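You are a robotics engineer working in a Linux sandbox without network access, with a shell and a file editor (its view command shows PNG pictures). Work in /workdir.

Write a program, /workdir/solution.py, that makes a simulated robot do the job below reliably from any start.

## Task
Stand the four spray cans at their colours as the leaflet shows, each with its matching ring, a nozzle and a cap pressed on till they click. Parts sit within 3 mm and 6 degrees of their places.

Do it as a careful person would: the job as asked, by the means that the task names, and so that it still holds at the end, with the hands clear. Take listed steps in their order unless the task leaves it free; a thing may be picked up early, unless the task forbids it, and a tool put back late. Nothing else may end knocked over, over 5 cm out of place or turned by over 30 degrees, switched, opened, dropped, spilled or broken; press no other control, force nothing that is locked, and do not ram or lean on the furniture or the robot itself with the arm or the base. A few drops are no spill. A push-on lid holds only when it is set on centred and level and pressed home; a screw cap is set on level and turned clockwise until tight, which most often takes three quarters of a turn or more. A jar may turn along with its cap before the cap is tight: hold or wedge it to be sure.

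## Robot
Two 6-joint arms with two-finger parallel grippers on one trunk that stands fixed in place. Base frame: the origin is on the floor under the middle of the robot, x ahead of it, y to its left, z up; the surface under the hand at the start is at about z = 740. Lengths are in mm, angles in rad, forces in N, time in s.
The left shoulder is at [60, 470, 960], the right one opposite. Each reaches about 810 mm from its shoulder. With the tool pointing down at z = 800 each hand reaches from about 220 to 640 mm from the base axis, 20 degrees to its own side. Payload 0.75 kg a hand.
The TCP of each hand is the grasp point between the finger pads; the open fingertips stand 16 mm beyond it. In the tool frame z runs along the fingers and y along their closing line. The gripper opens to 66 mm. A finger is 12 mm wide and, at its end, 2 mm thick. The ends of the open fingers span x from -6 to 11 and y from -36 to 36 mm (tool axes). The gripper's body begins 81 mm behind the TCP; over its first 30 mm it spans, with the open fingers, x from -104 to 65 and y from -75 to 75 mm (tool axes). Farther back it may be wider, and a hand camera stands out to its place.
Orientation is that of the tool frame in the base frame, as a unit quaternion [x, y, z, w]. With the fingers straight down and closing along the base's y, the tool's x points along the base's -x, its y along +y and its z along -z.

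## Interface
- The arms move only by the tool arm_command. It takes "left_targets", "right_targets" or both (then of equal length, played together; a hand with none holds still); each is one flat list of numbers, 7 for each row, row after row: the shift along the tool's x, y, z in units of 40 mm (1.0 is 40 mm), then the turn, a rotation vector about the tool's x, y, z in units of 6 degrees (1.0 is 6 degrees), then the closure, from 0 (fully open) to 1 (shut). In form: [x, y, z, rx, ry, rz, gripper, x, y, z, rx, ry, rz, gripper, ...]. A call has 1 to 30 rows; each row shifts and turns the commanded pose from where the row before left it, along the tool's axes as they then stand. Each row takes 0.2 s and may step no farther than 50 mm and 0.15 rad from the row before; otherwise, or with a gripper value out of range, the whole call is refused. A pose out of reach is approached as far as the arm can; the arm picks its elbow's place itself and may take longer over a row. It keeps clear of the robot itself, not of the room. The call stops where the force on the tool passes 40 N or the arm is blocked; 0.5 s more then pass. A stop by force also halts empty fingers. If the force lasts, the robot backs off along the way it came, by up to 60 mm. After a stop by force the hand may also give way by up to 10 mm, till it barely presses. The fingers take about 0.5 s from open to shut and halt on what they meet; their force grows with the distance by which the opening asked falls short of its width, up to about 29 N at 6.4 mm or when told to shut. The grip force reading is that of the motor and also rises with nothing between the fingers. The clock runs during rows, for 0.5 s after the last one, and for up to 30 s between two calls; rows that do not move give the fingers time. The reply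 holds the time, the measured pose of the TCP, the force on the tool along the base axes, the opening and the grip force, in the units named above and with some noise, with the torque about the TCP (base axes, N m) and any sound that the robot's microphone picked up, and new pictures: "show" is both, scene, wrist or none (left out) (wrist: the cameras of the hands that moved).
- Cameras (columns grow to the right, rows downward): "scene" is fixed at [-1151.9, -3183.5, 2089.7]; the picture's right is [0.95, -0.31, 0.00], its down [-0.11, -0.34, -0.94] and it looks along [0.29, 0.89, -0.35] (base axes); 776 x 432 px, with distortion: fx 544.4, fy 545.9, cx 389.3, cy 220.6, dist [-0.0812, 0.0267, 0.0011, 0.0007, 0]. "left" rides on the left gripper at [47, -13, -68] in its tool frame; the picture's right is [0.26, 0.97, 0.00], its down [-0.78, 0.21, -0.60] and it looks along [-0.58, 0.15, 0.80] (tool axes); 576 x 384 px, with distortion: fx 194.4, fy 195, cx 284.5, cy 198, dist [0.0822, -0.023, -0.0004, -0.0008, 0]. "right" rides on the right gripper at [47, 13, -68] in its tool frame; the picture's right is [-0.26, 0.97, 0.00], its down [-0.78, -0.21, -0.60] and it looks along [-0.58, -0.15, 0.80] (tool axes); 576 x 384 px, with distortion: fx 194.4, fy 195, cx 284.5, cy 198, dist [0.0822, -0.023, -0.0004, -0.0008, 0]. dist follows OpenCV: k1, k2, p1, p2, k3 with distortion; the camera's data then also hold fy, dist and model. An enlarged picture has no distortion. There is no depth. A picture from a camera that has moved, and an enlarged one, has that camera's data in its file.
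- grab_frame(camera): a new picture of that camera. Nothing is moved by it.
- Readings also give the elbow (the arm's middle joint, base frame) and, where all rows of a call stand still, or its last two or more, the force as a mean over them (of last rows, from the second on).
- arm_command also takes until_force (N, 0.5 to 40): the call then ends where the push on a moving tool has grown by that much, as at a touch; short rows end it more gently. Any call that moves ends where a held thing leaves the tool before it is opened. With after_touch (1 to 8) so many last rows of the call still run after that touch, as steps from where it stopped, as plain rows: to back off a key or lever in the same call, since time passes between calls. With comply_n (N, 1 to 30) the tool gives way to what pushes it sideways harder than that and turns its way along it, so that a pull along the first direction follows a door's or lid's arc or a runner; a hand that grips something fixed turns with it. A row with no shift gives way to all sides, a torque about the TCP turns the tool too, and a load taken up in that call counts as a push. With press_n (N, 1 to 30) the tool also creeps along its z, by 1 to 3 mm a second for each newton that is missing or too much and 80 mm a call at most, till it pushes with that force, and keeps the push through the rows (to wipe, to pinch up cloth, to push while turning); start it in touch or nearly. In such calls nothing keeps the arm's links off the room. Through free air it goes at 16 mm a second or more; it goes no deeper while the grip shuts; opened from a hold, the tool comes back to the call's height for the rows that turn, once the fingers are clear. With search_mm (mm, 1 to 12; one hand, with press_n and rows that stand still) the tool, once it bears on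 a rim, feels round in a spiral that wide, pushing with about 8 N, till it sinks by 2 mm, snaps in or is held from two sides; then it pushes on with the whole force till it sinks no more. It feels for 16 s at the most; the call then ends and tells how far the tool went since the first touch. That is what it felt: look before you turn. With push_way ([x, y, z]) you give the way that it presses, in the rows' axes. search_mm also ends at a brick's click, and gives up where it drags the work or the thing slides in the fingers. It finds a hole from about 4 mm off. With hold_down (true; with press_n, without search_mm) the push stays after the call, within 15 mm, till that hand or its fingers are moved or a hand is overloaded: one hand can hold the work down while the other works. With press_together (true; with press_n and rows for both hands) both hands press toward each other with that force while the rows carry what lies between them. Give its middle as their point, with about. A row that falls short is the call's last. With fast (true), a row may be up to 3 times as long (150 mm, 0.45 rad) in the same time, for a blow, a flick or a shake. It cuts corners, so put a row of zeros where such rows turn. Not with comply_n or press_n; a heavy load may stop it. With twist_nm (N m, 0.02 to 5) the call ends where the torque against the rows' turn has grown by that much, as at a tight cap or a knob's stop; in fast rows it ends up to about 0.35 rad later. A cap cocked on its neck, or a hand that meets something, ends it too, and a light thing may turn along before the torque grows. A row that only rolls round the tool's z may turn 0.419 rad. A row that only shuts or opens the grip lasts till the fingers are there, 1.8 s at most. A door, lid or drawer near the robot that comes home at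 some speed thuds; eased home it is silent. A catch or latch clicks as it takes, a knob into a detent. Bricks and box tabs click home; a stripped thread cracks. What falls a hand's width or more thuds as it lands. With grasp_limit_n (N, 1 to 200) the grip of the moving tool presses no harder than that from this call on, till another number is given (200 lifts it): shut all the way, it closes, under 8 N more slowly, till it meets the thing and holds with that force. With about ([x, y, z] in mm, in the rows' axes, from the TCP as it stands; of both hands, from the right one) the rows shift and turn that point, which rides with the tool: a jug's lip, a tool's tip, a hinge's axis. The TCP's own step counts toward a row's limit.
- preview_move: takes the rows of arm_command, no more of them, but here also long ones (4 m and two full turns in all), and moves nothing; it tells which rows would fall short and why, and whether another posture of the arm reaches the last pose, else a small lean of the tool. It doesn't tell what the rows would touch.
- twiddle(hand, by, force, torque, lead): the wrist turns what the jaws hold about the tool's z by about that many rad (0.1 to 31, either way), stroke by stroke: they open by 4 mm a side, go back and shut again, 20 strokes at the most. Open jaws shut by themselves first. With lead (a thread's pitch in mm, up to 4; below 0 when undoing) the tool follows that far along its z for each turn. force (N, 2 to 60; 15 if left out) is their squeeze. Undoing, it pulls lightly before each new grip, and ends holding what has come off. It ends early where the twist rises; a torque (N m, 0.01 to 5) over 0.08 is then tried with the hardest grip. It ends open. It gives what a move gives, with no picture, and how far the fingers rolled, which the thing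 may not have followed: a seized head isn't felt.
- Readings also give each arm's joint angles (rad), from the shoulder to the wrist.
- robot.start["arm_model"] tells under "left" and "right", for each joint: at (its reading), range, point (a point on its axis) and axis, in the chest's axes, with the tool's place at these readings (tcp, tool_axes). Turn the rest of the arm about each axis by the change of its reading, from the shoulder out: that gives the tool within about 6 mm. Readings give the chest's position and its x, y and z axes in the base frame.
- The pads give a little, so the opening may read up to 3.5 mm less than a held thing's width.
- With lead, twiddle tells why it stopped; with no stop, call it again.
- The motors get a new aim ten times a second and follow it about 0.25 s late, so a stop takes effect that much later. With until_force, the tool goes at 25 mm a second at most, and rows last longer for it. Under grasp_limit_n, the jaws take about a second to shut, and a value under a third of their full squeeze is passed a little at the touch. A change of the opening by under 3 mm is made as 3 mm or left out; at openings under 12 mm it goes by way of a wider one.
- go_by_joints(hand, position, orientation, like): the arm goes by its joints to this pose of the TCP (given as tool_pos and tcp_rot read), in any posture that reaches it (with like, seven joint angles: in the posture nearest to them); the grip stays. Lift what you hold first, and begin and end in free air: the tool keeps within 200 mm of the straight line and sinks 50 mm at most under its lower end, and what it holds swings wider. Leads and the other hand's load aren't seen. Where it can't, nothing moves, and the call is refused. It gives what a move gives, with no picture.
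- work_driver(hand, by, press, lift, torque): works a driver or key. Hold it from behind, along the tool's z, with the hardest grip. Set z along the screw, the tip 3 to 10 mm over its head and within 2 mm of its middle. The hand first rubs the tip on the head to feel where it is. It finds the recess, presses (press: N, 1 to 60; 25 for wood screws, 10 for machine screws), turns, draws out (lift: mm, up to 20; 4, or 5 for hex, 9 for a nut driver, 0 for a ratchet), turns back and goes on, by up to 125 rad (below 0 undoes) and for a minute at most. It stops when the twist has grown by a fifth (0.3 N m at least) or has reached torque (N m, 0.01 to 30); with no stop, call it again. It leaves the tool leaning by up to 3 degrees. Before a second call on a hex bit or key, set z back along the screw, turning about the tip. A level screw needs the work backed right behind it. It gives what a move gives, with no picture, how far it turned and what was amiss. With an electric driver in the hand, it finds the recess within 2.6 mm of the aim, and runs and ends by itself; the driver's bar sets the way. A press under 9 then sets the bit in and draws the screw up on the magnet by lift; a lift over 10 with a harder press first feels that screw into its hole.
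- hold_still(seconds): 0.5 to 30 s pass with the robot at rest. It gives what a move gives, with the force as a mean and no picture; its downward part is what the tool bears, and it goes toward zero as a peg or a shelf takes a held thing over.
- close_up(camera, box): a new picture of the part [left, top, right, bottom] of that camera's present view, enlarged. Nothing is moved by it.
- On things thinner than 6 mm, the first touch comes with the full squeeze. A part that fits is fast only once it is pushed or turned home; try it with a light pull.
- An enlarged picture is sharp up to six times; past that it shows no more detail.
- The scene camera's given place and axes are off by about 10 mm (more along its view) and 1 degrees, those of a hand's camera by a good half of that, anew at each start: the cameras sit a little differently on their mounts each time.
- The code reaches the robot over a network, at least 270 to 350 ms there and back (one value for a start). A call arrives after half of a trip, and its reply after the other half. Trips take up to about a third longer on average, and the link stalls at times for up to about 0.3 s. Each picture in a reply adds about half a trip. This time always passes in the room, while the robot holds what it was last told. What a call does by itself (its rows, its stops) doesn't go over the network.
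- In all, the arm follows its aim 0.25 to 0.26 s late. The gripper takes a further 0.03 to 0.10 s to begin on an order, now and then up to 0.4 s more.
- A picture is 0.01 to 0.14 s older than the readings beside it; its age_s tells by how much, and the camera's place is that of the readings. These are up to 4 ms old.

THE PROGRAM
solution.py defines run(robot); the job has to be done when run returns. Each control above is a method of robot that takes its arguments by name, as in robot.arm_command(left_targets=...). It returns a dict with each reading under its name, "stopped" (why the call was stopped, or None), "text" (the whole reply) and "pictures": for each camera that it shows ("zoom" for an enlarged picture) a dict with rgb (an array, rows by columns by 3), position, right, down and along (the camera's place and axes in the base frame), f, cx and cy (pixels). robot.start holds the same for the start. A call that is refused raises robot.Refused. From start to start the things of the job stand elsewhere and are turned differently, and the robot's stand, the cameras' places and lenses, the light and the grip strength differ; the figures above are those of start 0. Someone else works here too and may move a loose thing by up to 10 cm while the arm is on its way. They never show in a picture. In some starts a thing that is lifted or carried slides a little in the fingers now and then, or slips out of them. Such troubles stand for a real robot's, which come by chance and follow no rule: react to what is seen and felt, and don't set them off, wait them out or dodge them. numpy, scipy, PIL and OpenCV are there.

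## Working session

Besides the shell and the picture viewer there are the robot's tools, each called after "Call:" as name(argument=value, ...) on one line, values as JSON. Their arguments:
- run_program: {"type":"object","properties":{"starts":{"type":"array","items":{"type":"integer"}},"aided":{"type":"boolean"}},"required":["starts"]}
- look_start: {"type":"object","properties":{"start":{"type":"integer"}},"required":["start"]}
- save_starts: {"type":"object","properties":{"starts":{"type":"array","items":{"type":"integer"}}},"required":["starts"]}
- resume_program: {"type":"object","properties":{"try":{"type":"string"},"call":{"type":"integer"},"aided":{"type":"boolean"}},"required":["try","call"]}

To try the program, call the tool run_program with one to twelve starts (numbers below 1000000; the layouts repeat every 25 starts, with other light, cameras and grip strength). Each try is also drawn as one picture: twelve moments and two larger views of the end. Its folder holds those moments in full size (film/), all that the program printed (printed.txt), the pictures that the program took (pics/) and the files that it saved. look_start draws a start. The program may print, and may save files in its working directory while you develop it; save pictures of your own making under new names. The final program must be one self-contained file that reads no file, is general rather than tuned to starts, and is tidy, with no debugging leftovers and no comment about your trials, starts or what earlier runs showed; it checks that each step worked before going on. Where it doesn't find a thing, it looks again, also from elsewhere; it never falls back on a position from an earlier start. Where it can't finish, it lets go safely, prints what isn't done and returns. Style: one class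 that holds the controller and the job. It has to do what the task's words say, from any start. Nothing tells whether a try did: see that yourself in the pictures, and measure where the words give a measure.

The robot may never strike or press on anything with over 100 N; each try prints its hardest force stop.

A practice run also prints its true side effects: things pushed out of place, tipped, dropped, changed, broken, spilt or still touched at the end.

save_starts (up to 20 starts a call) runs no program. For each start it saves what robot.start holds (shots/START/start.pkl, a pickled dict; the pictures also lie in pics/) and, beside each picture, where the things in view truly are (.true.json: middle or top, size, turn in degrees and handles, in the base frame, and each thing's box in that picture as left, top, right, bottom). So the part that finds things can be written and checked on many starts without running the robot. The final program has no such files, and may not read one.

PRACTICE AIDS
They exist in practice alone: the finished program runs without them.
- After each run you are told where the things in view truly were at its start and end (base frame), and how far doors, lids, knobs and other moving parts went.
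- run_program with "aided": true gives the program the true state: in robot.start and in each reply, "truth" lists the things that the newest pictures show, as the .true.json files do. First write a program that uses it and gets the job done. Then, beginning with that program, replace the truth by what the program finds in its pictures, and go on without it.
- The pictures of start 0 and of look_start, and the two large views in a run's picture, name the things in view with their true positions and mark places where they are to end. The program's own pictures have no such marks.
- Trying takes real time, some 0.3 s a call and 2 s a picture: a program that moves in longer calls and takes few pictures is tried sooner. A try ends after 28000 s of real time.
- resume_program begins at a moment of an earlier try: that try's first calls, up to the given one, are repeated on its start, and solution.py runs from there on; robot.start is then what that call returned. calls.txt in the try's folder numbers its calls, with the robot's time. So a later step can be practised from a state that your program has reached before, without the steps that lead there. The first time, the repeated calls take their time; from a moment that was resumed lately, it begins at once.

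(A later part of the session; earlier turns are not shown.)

View /tmp/before41.png

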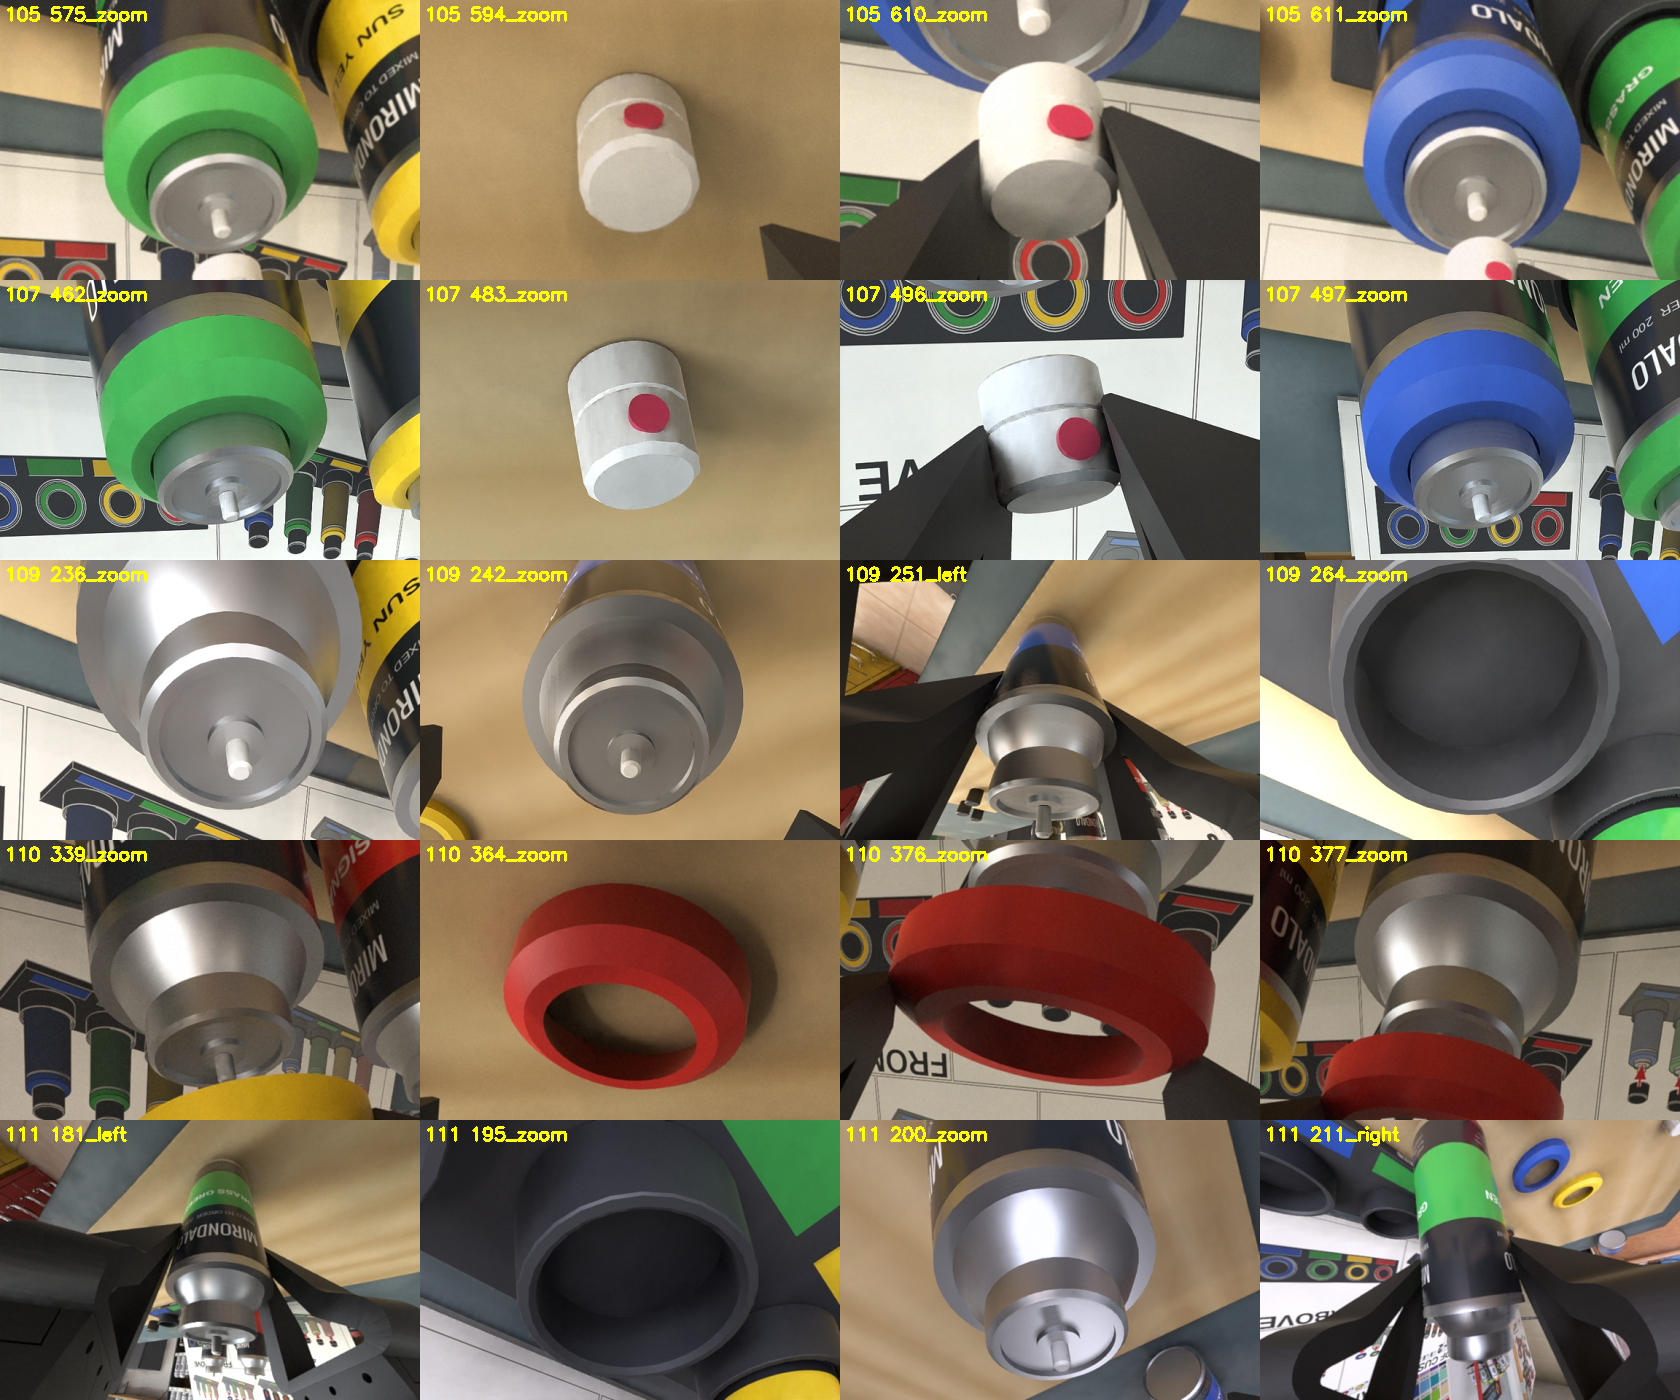

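View /tmp/end98.png

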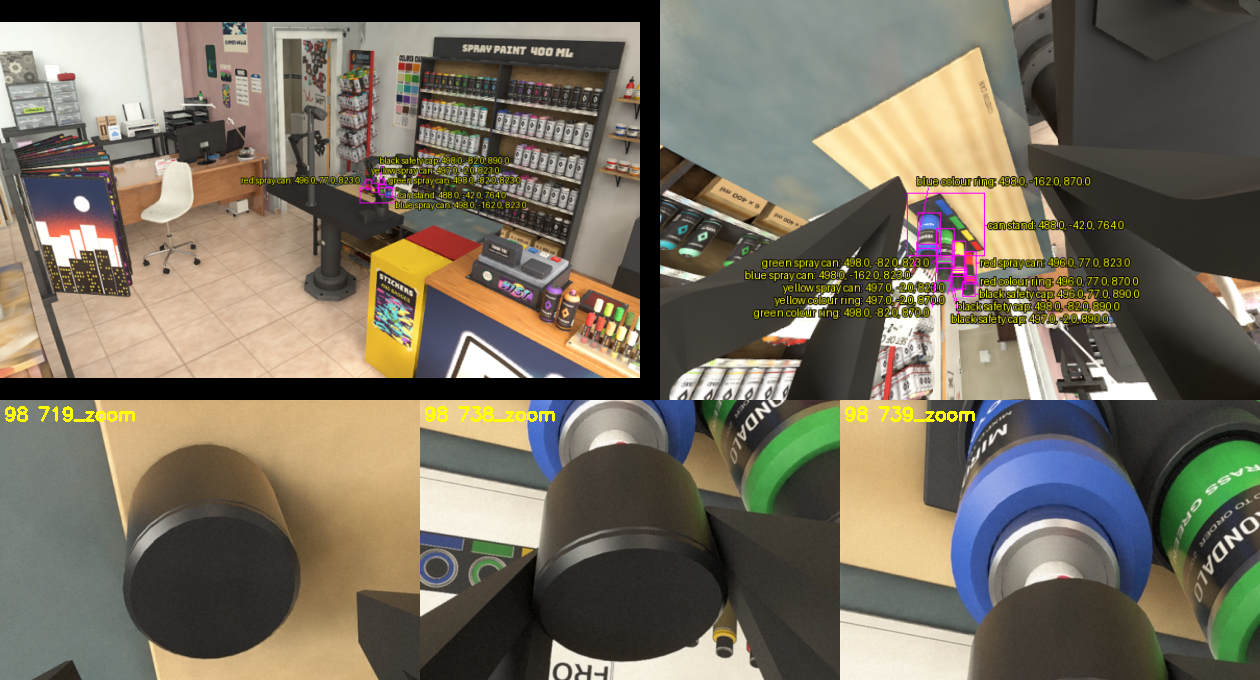

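```bash
cd /workdir && python3 - <<'E'
import glob,cv2,os,numpy as np
def num(f): return int(os.path.basename(f).split('_')[0])
def pics(s): return sorted(glob.glob(f'runs/041_start{s}/pics/*.png'),key=num)
def tile(f,s):
    im=cv2.resize(cv2.imread(f),(360,240),interpolation=cv2.INTER_AREA)
    cv2.putText(im,f'{s} {os.path.basename(f)[:-4]}',(4,20),0,0.6,(0,255,255),2); return im
rows=[]
for s,c in ((105,615),(107,506),(109,266),(110,386),(111,216)):
    P=[f for f in pics(s) if num(f)>0]
    L=[l.split() for l in open(f'runs/041_start{s}/calls.txt')]
    C=[int(l[0]) for l in L if l[3] in('grab_frame','close_up')]
    assert len(C)==len(P),(len(C),len(P))
    i=C.index(c)
    rows.append(np.hstack([tile(f,s) for f in P[i-3:i]+P[i+30:i+32]]))
cv2.imwrite('/tmp/before41.png',np.vstack(rows))
im=cv2.imread(sorted(glob.glob('runs/041_start98/film/*.png'))[-1])
cv2.imwrite('/tmp/end98.png',cv2.resize(im[150:215,345:420],None,fx=10,fy=10,interpolation=cv2.INTER_CUBIC))
# the order of close-ups in the runs without a second survey
for s in (94,97,98,99,104,106,108):
    P=[f for f in pics(s) if num(f)>0][30:]
    print(s,len(P))
E
```

```text
94 62
97 62
98 61
99 63
104 70
106 67
108 63
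```

View /tmp/before41.png

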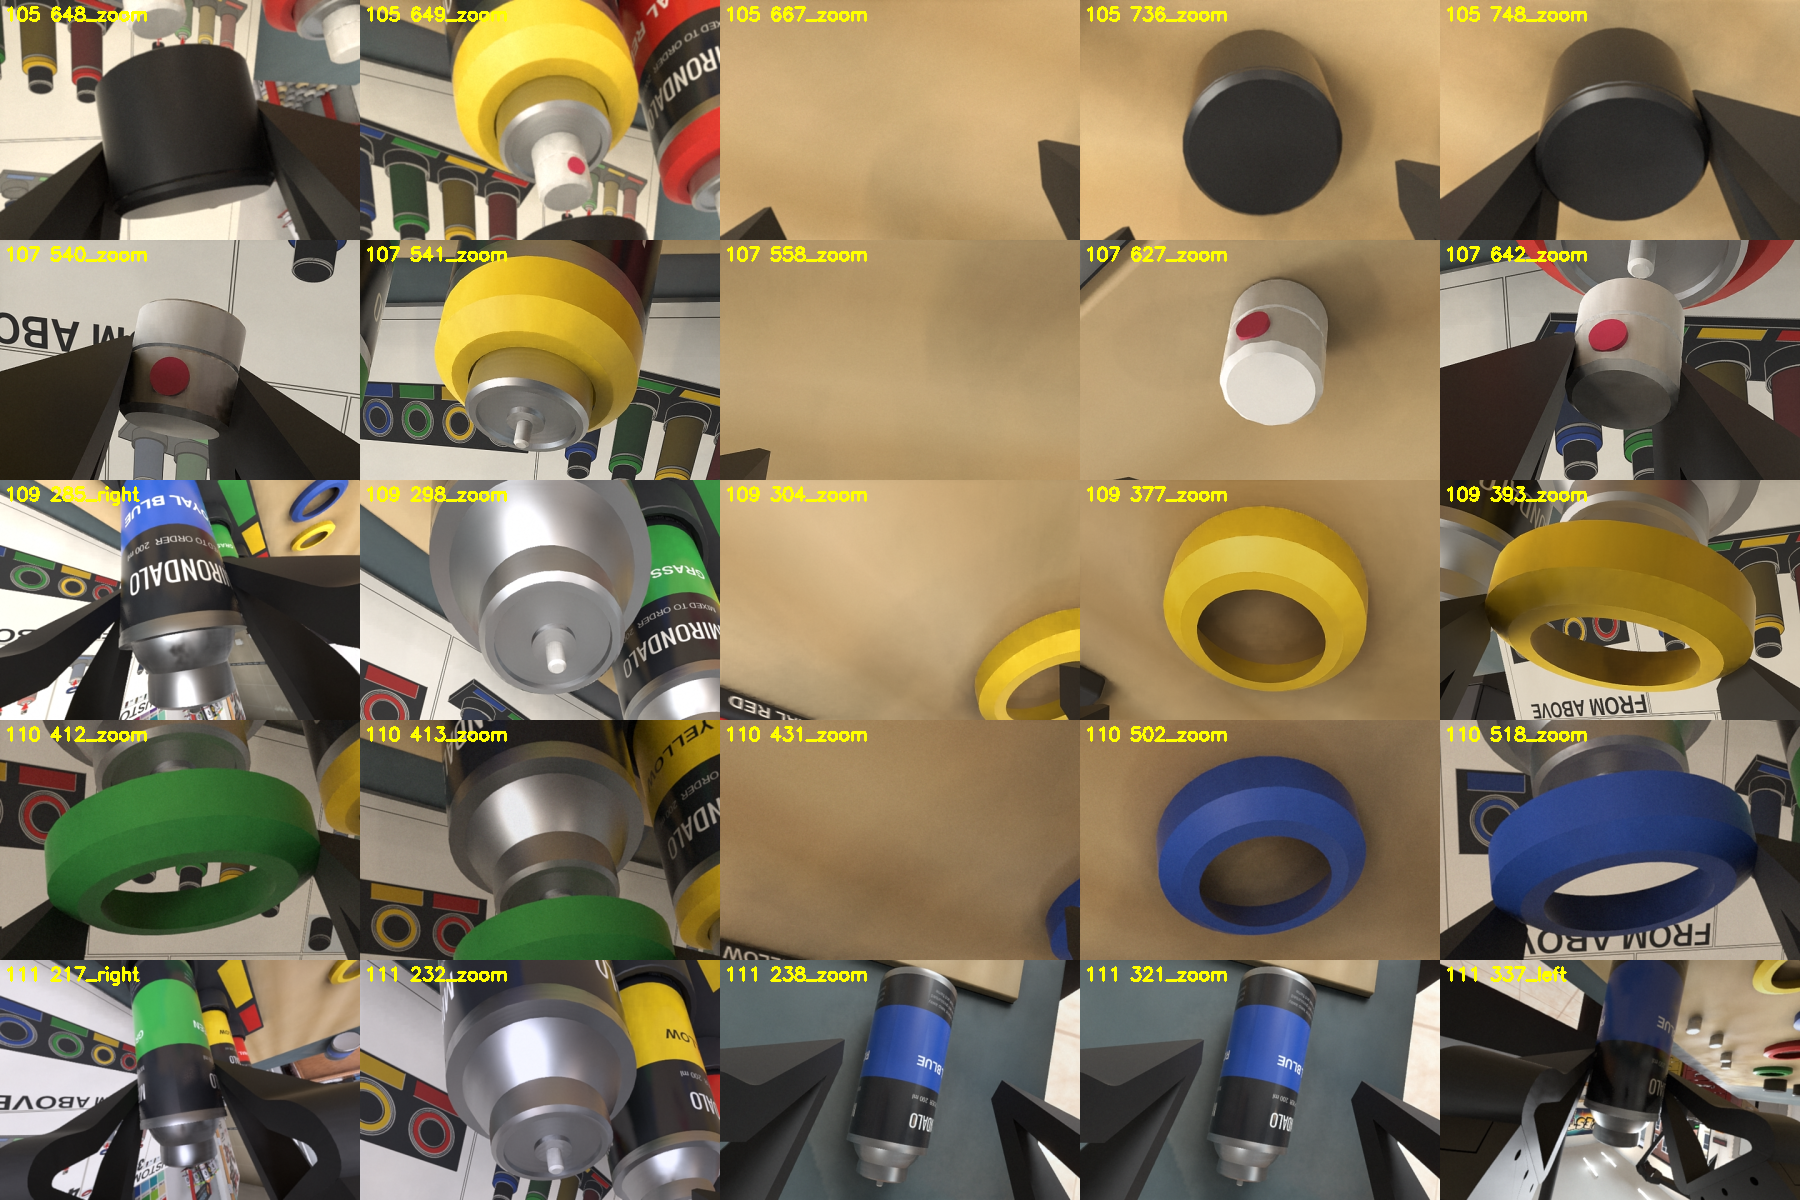

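View /tmp/end98.png

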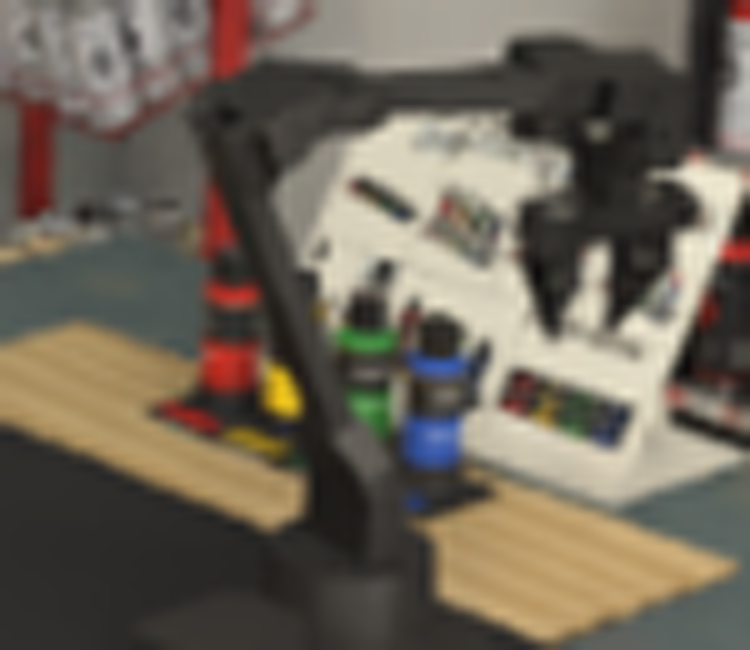

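```bash
cd /workdir && python3 - <<'E'
import glob,cv2,os,numpy as np
def num(f): return int(os.path.basename(f).split('_')[0])
def pics(s): return sorted(glob.glob(f'runs/041_start{s}/pics/*.png'),key=num)
def tile(f,s):
    im=cv2.resize(cv2.imread(f),(150,100),interpolation=cv2.INTER_AREA)
    cv2.putText(im,f'{s} {num(f)}',(2,12),0,0.42,(0,255,255),1); return im
T=[]
for s in (104,106):
    t=[tile(f,s) for f in [f for f in pics(s) if num(f)>0][30:]]
    T+=t+[np.zeros((100,150,3),np.uint8)]*(-len(t)%12)
cv2.imwrite('/tmp/m104.png',np.vstack([np.hstack(T[i:i+12]) for i in range(0,len(T),12)]))
E
cat > solution.py <<'E'
def run(robot):
    print({k: robot.start.get(k) for k in ("time_s", "left_tool_pos", "left_width", "left_grip_force", "stopped")})
    print(robot.start["text"][:500])
E
```

```text
(no output)
```

Call:
resume_program(try="041_start111", call=208)

```text
start 111: the program ran to its end; ended at 409 s after 0 calls; force stops 0; side effects: none; picture: runs/042_start111/film.png
truly, at the start (base frame, mm): can stand middle [532.0, -57.0, 764.0], turned -91.0 degrees; red spray can middle [347.0, 163.0, 813.0], turned 66.0 degrees; yellow spray can middle [481.0, 276.0, 813.0], turned 108.0 degrees; green spray can middle [526.0, 170.0, 813.0], turned 172.0 degrees; blue spray can middle [343.0, 434.0, 766.0], turned 180.0 degrees; red colour ring middle [385.0, -91.0, 754.0], turned -90.0 degrees; white nozzle middle [308.0, 40.0, 755.0], turned -90.0 degrees; black safety cap middle [371.0, -319.0, 763.0], turned -80.0 degrees; yellow colour ring middle [385.0, 75.0, 754.0], turned -90.0 degrees; white nozzle middle [318.0, -15.0, 755.0], turned 29.0 degrees; black safety cap middle [420.0, -375.0, 763.0], turned -90.0 degrees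; green colour ring middle [366.0, -210.0, 754.0], turned -62.0 degrees; white nozzle middle [316.0, -90.0, 755.0], turned -57.0 degrees; black safety cap middle [568.0, -292.0, 763.0], turned -19.0 degrees; blue colour ring middle [408.0, -6.0, 754.0], turned 95.0 degrees; white nozzle middle [308.0, -140.0, 755.0], turned -90.0 degrees
truly, at the end (base frame, mm): can stand middle [532.0, -57.0, 764.0], turned -91.0 degrees; red spray can middle [543.0, 63.0, 823.0], turned 36.0 degrees; yellow spray can middle [543.0, -17.0, 823.0], turned 167.0 degrees; green spray can middle [542.0, -97.0, 823.0], turned 142.0 degrees; blue spray can middle [342.0, 434.0, 766.0], turned 178.0 degrees; red colour ring middle [385.0, -91.0, 754.0], turned -90.0 degrees; white nozzle middle [308.0, 40.0, 755.0], turned -90.0 degrees; black safety cap middle [371.0, -319.0, 763.0], turned -80.0 degrees; yellow colour ring middle [385.0, 75.0, 754.0], turned -90.0 degrees; white nozzle middle [318.0, -15.0, 755.0], turned 29.0 degrees; black safety cap middle [420.0, -375.0, 763.0], turned -90.0 degrees; green colour ring middle [366.0, -210.0, 754.0], turned -62.0 degrees; white nozzle middle [316.0, -90.0, 755.0], turned -57.0 degrees; black safety cap middle [568.0, -292.0, 763.0], turned -19.0 degrees; blue colour ring middle [408.0, -6.0, 754.0], turned 95.0 degrees; white nozzle middle [308.0, -140.0, 755.0], turned -90.0 degrees
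{'time_s': 409.0, 'left_tool_pos': [337.6, 442.2, 820.5], 'left_width': 0.0, 'left_grip_force': 25.3, 'stopped': 'stopped in row 3 (left hand): the held thing left the tool; the commanded pose is now the measured one'}
time_s: 409.0
left_tool_pos: [337.6, 442.2, 820.5]
left_tcp_rot: [-0.639, 0.693, -0.222, -0.251]
left_contact_force: [-1.6, -0.7, 0.5]
left_moment: [0.06, -0.05, 0.04]
left_width: 0.0
left_grip_force: 25.3
left_joint angles: [-0.325, 0.3, 0.0, 2.276, 0.737, 1.03, 0.623]
left_elbow: [198.0, 517.1, 1229.1]
right_tool_pos: [280.8, -480.1, 1038.7]
right_tcp_rot: [-0.621, 0.774, 0.097, 0.075]
right_contact_force: [-0.5, 1.2, -1.2]
right_moment: [0.0, -0.03, -0.05]
right_width: 65.8
right_grip_force:
```

```bash
cd /workdir && cp /tmp/solution_final_c.py solution.py && md5sum solution.py runs/041_start111/solution.py && sed -n 200,217p runs/041_start111/calls.txt
```

```text
444d35e60611b1de2e8d4bb689285313  solution.py
444d35e60611b1de2e8d4bb689285313  runs/041_start111/solution.py
200 387.0 s arm_command
201 389.9 s go_by_joints
202 392.8 s arm_command
203 393.1 s close_up
204 396.5 s arm_command
205 398.4 s arm_command
206 400.4 s arm_command
207 402.6 s arm_command
208 409.0 s arm_command
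209 410.0 s go_by_joints
210 411.3 s arm_command
211 413.3 s arm_command
212 416.6 s arm_command
213 417.6 s arm_command
214 419.5 s arm_command
215 421.4 s go_by_joints
216 421.7 s grab_frame
217 423.7 s go_by_joints
```

View /tmp/m104.png

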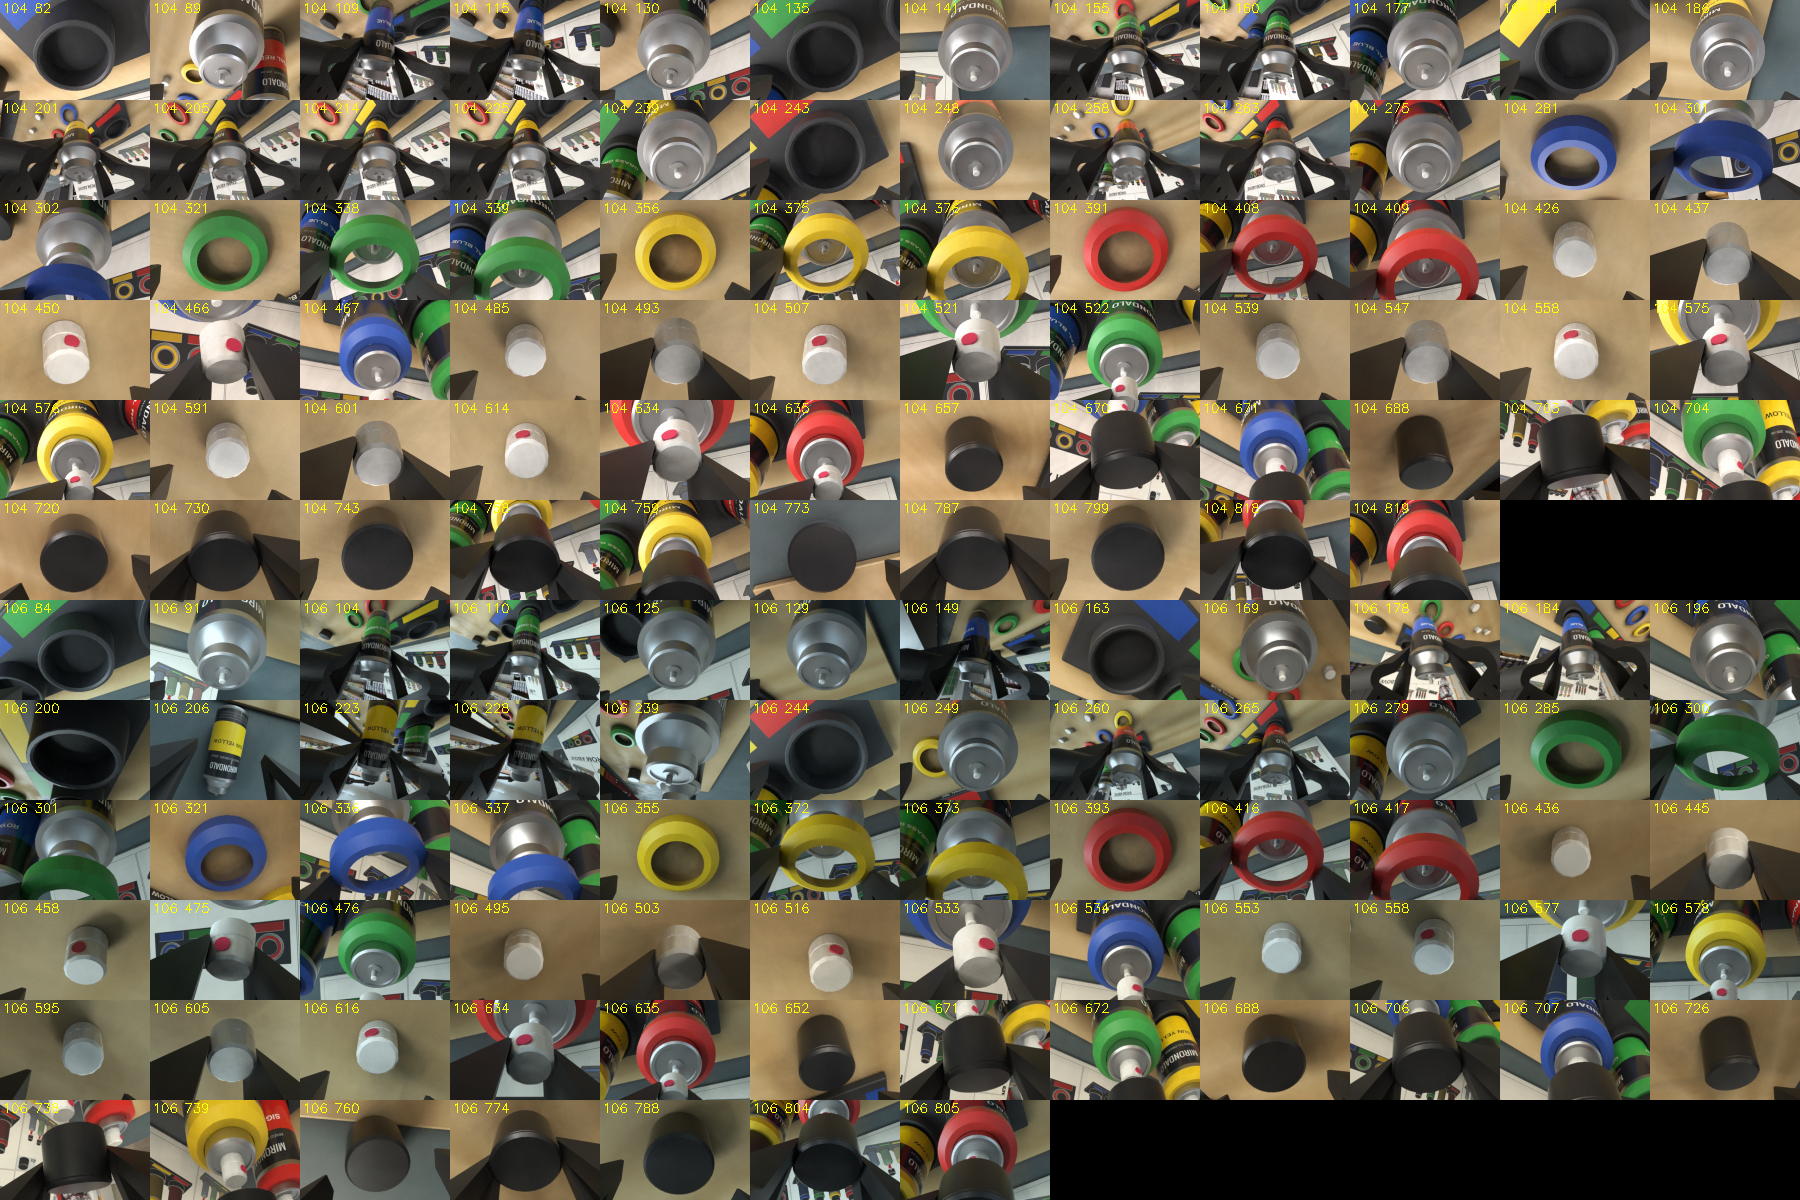

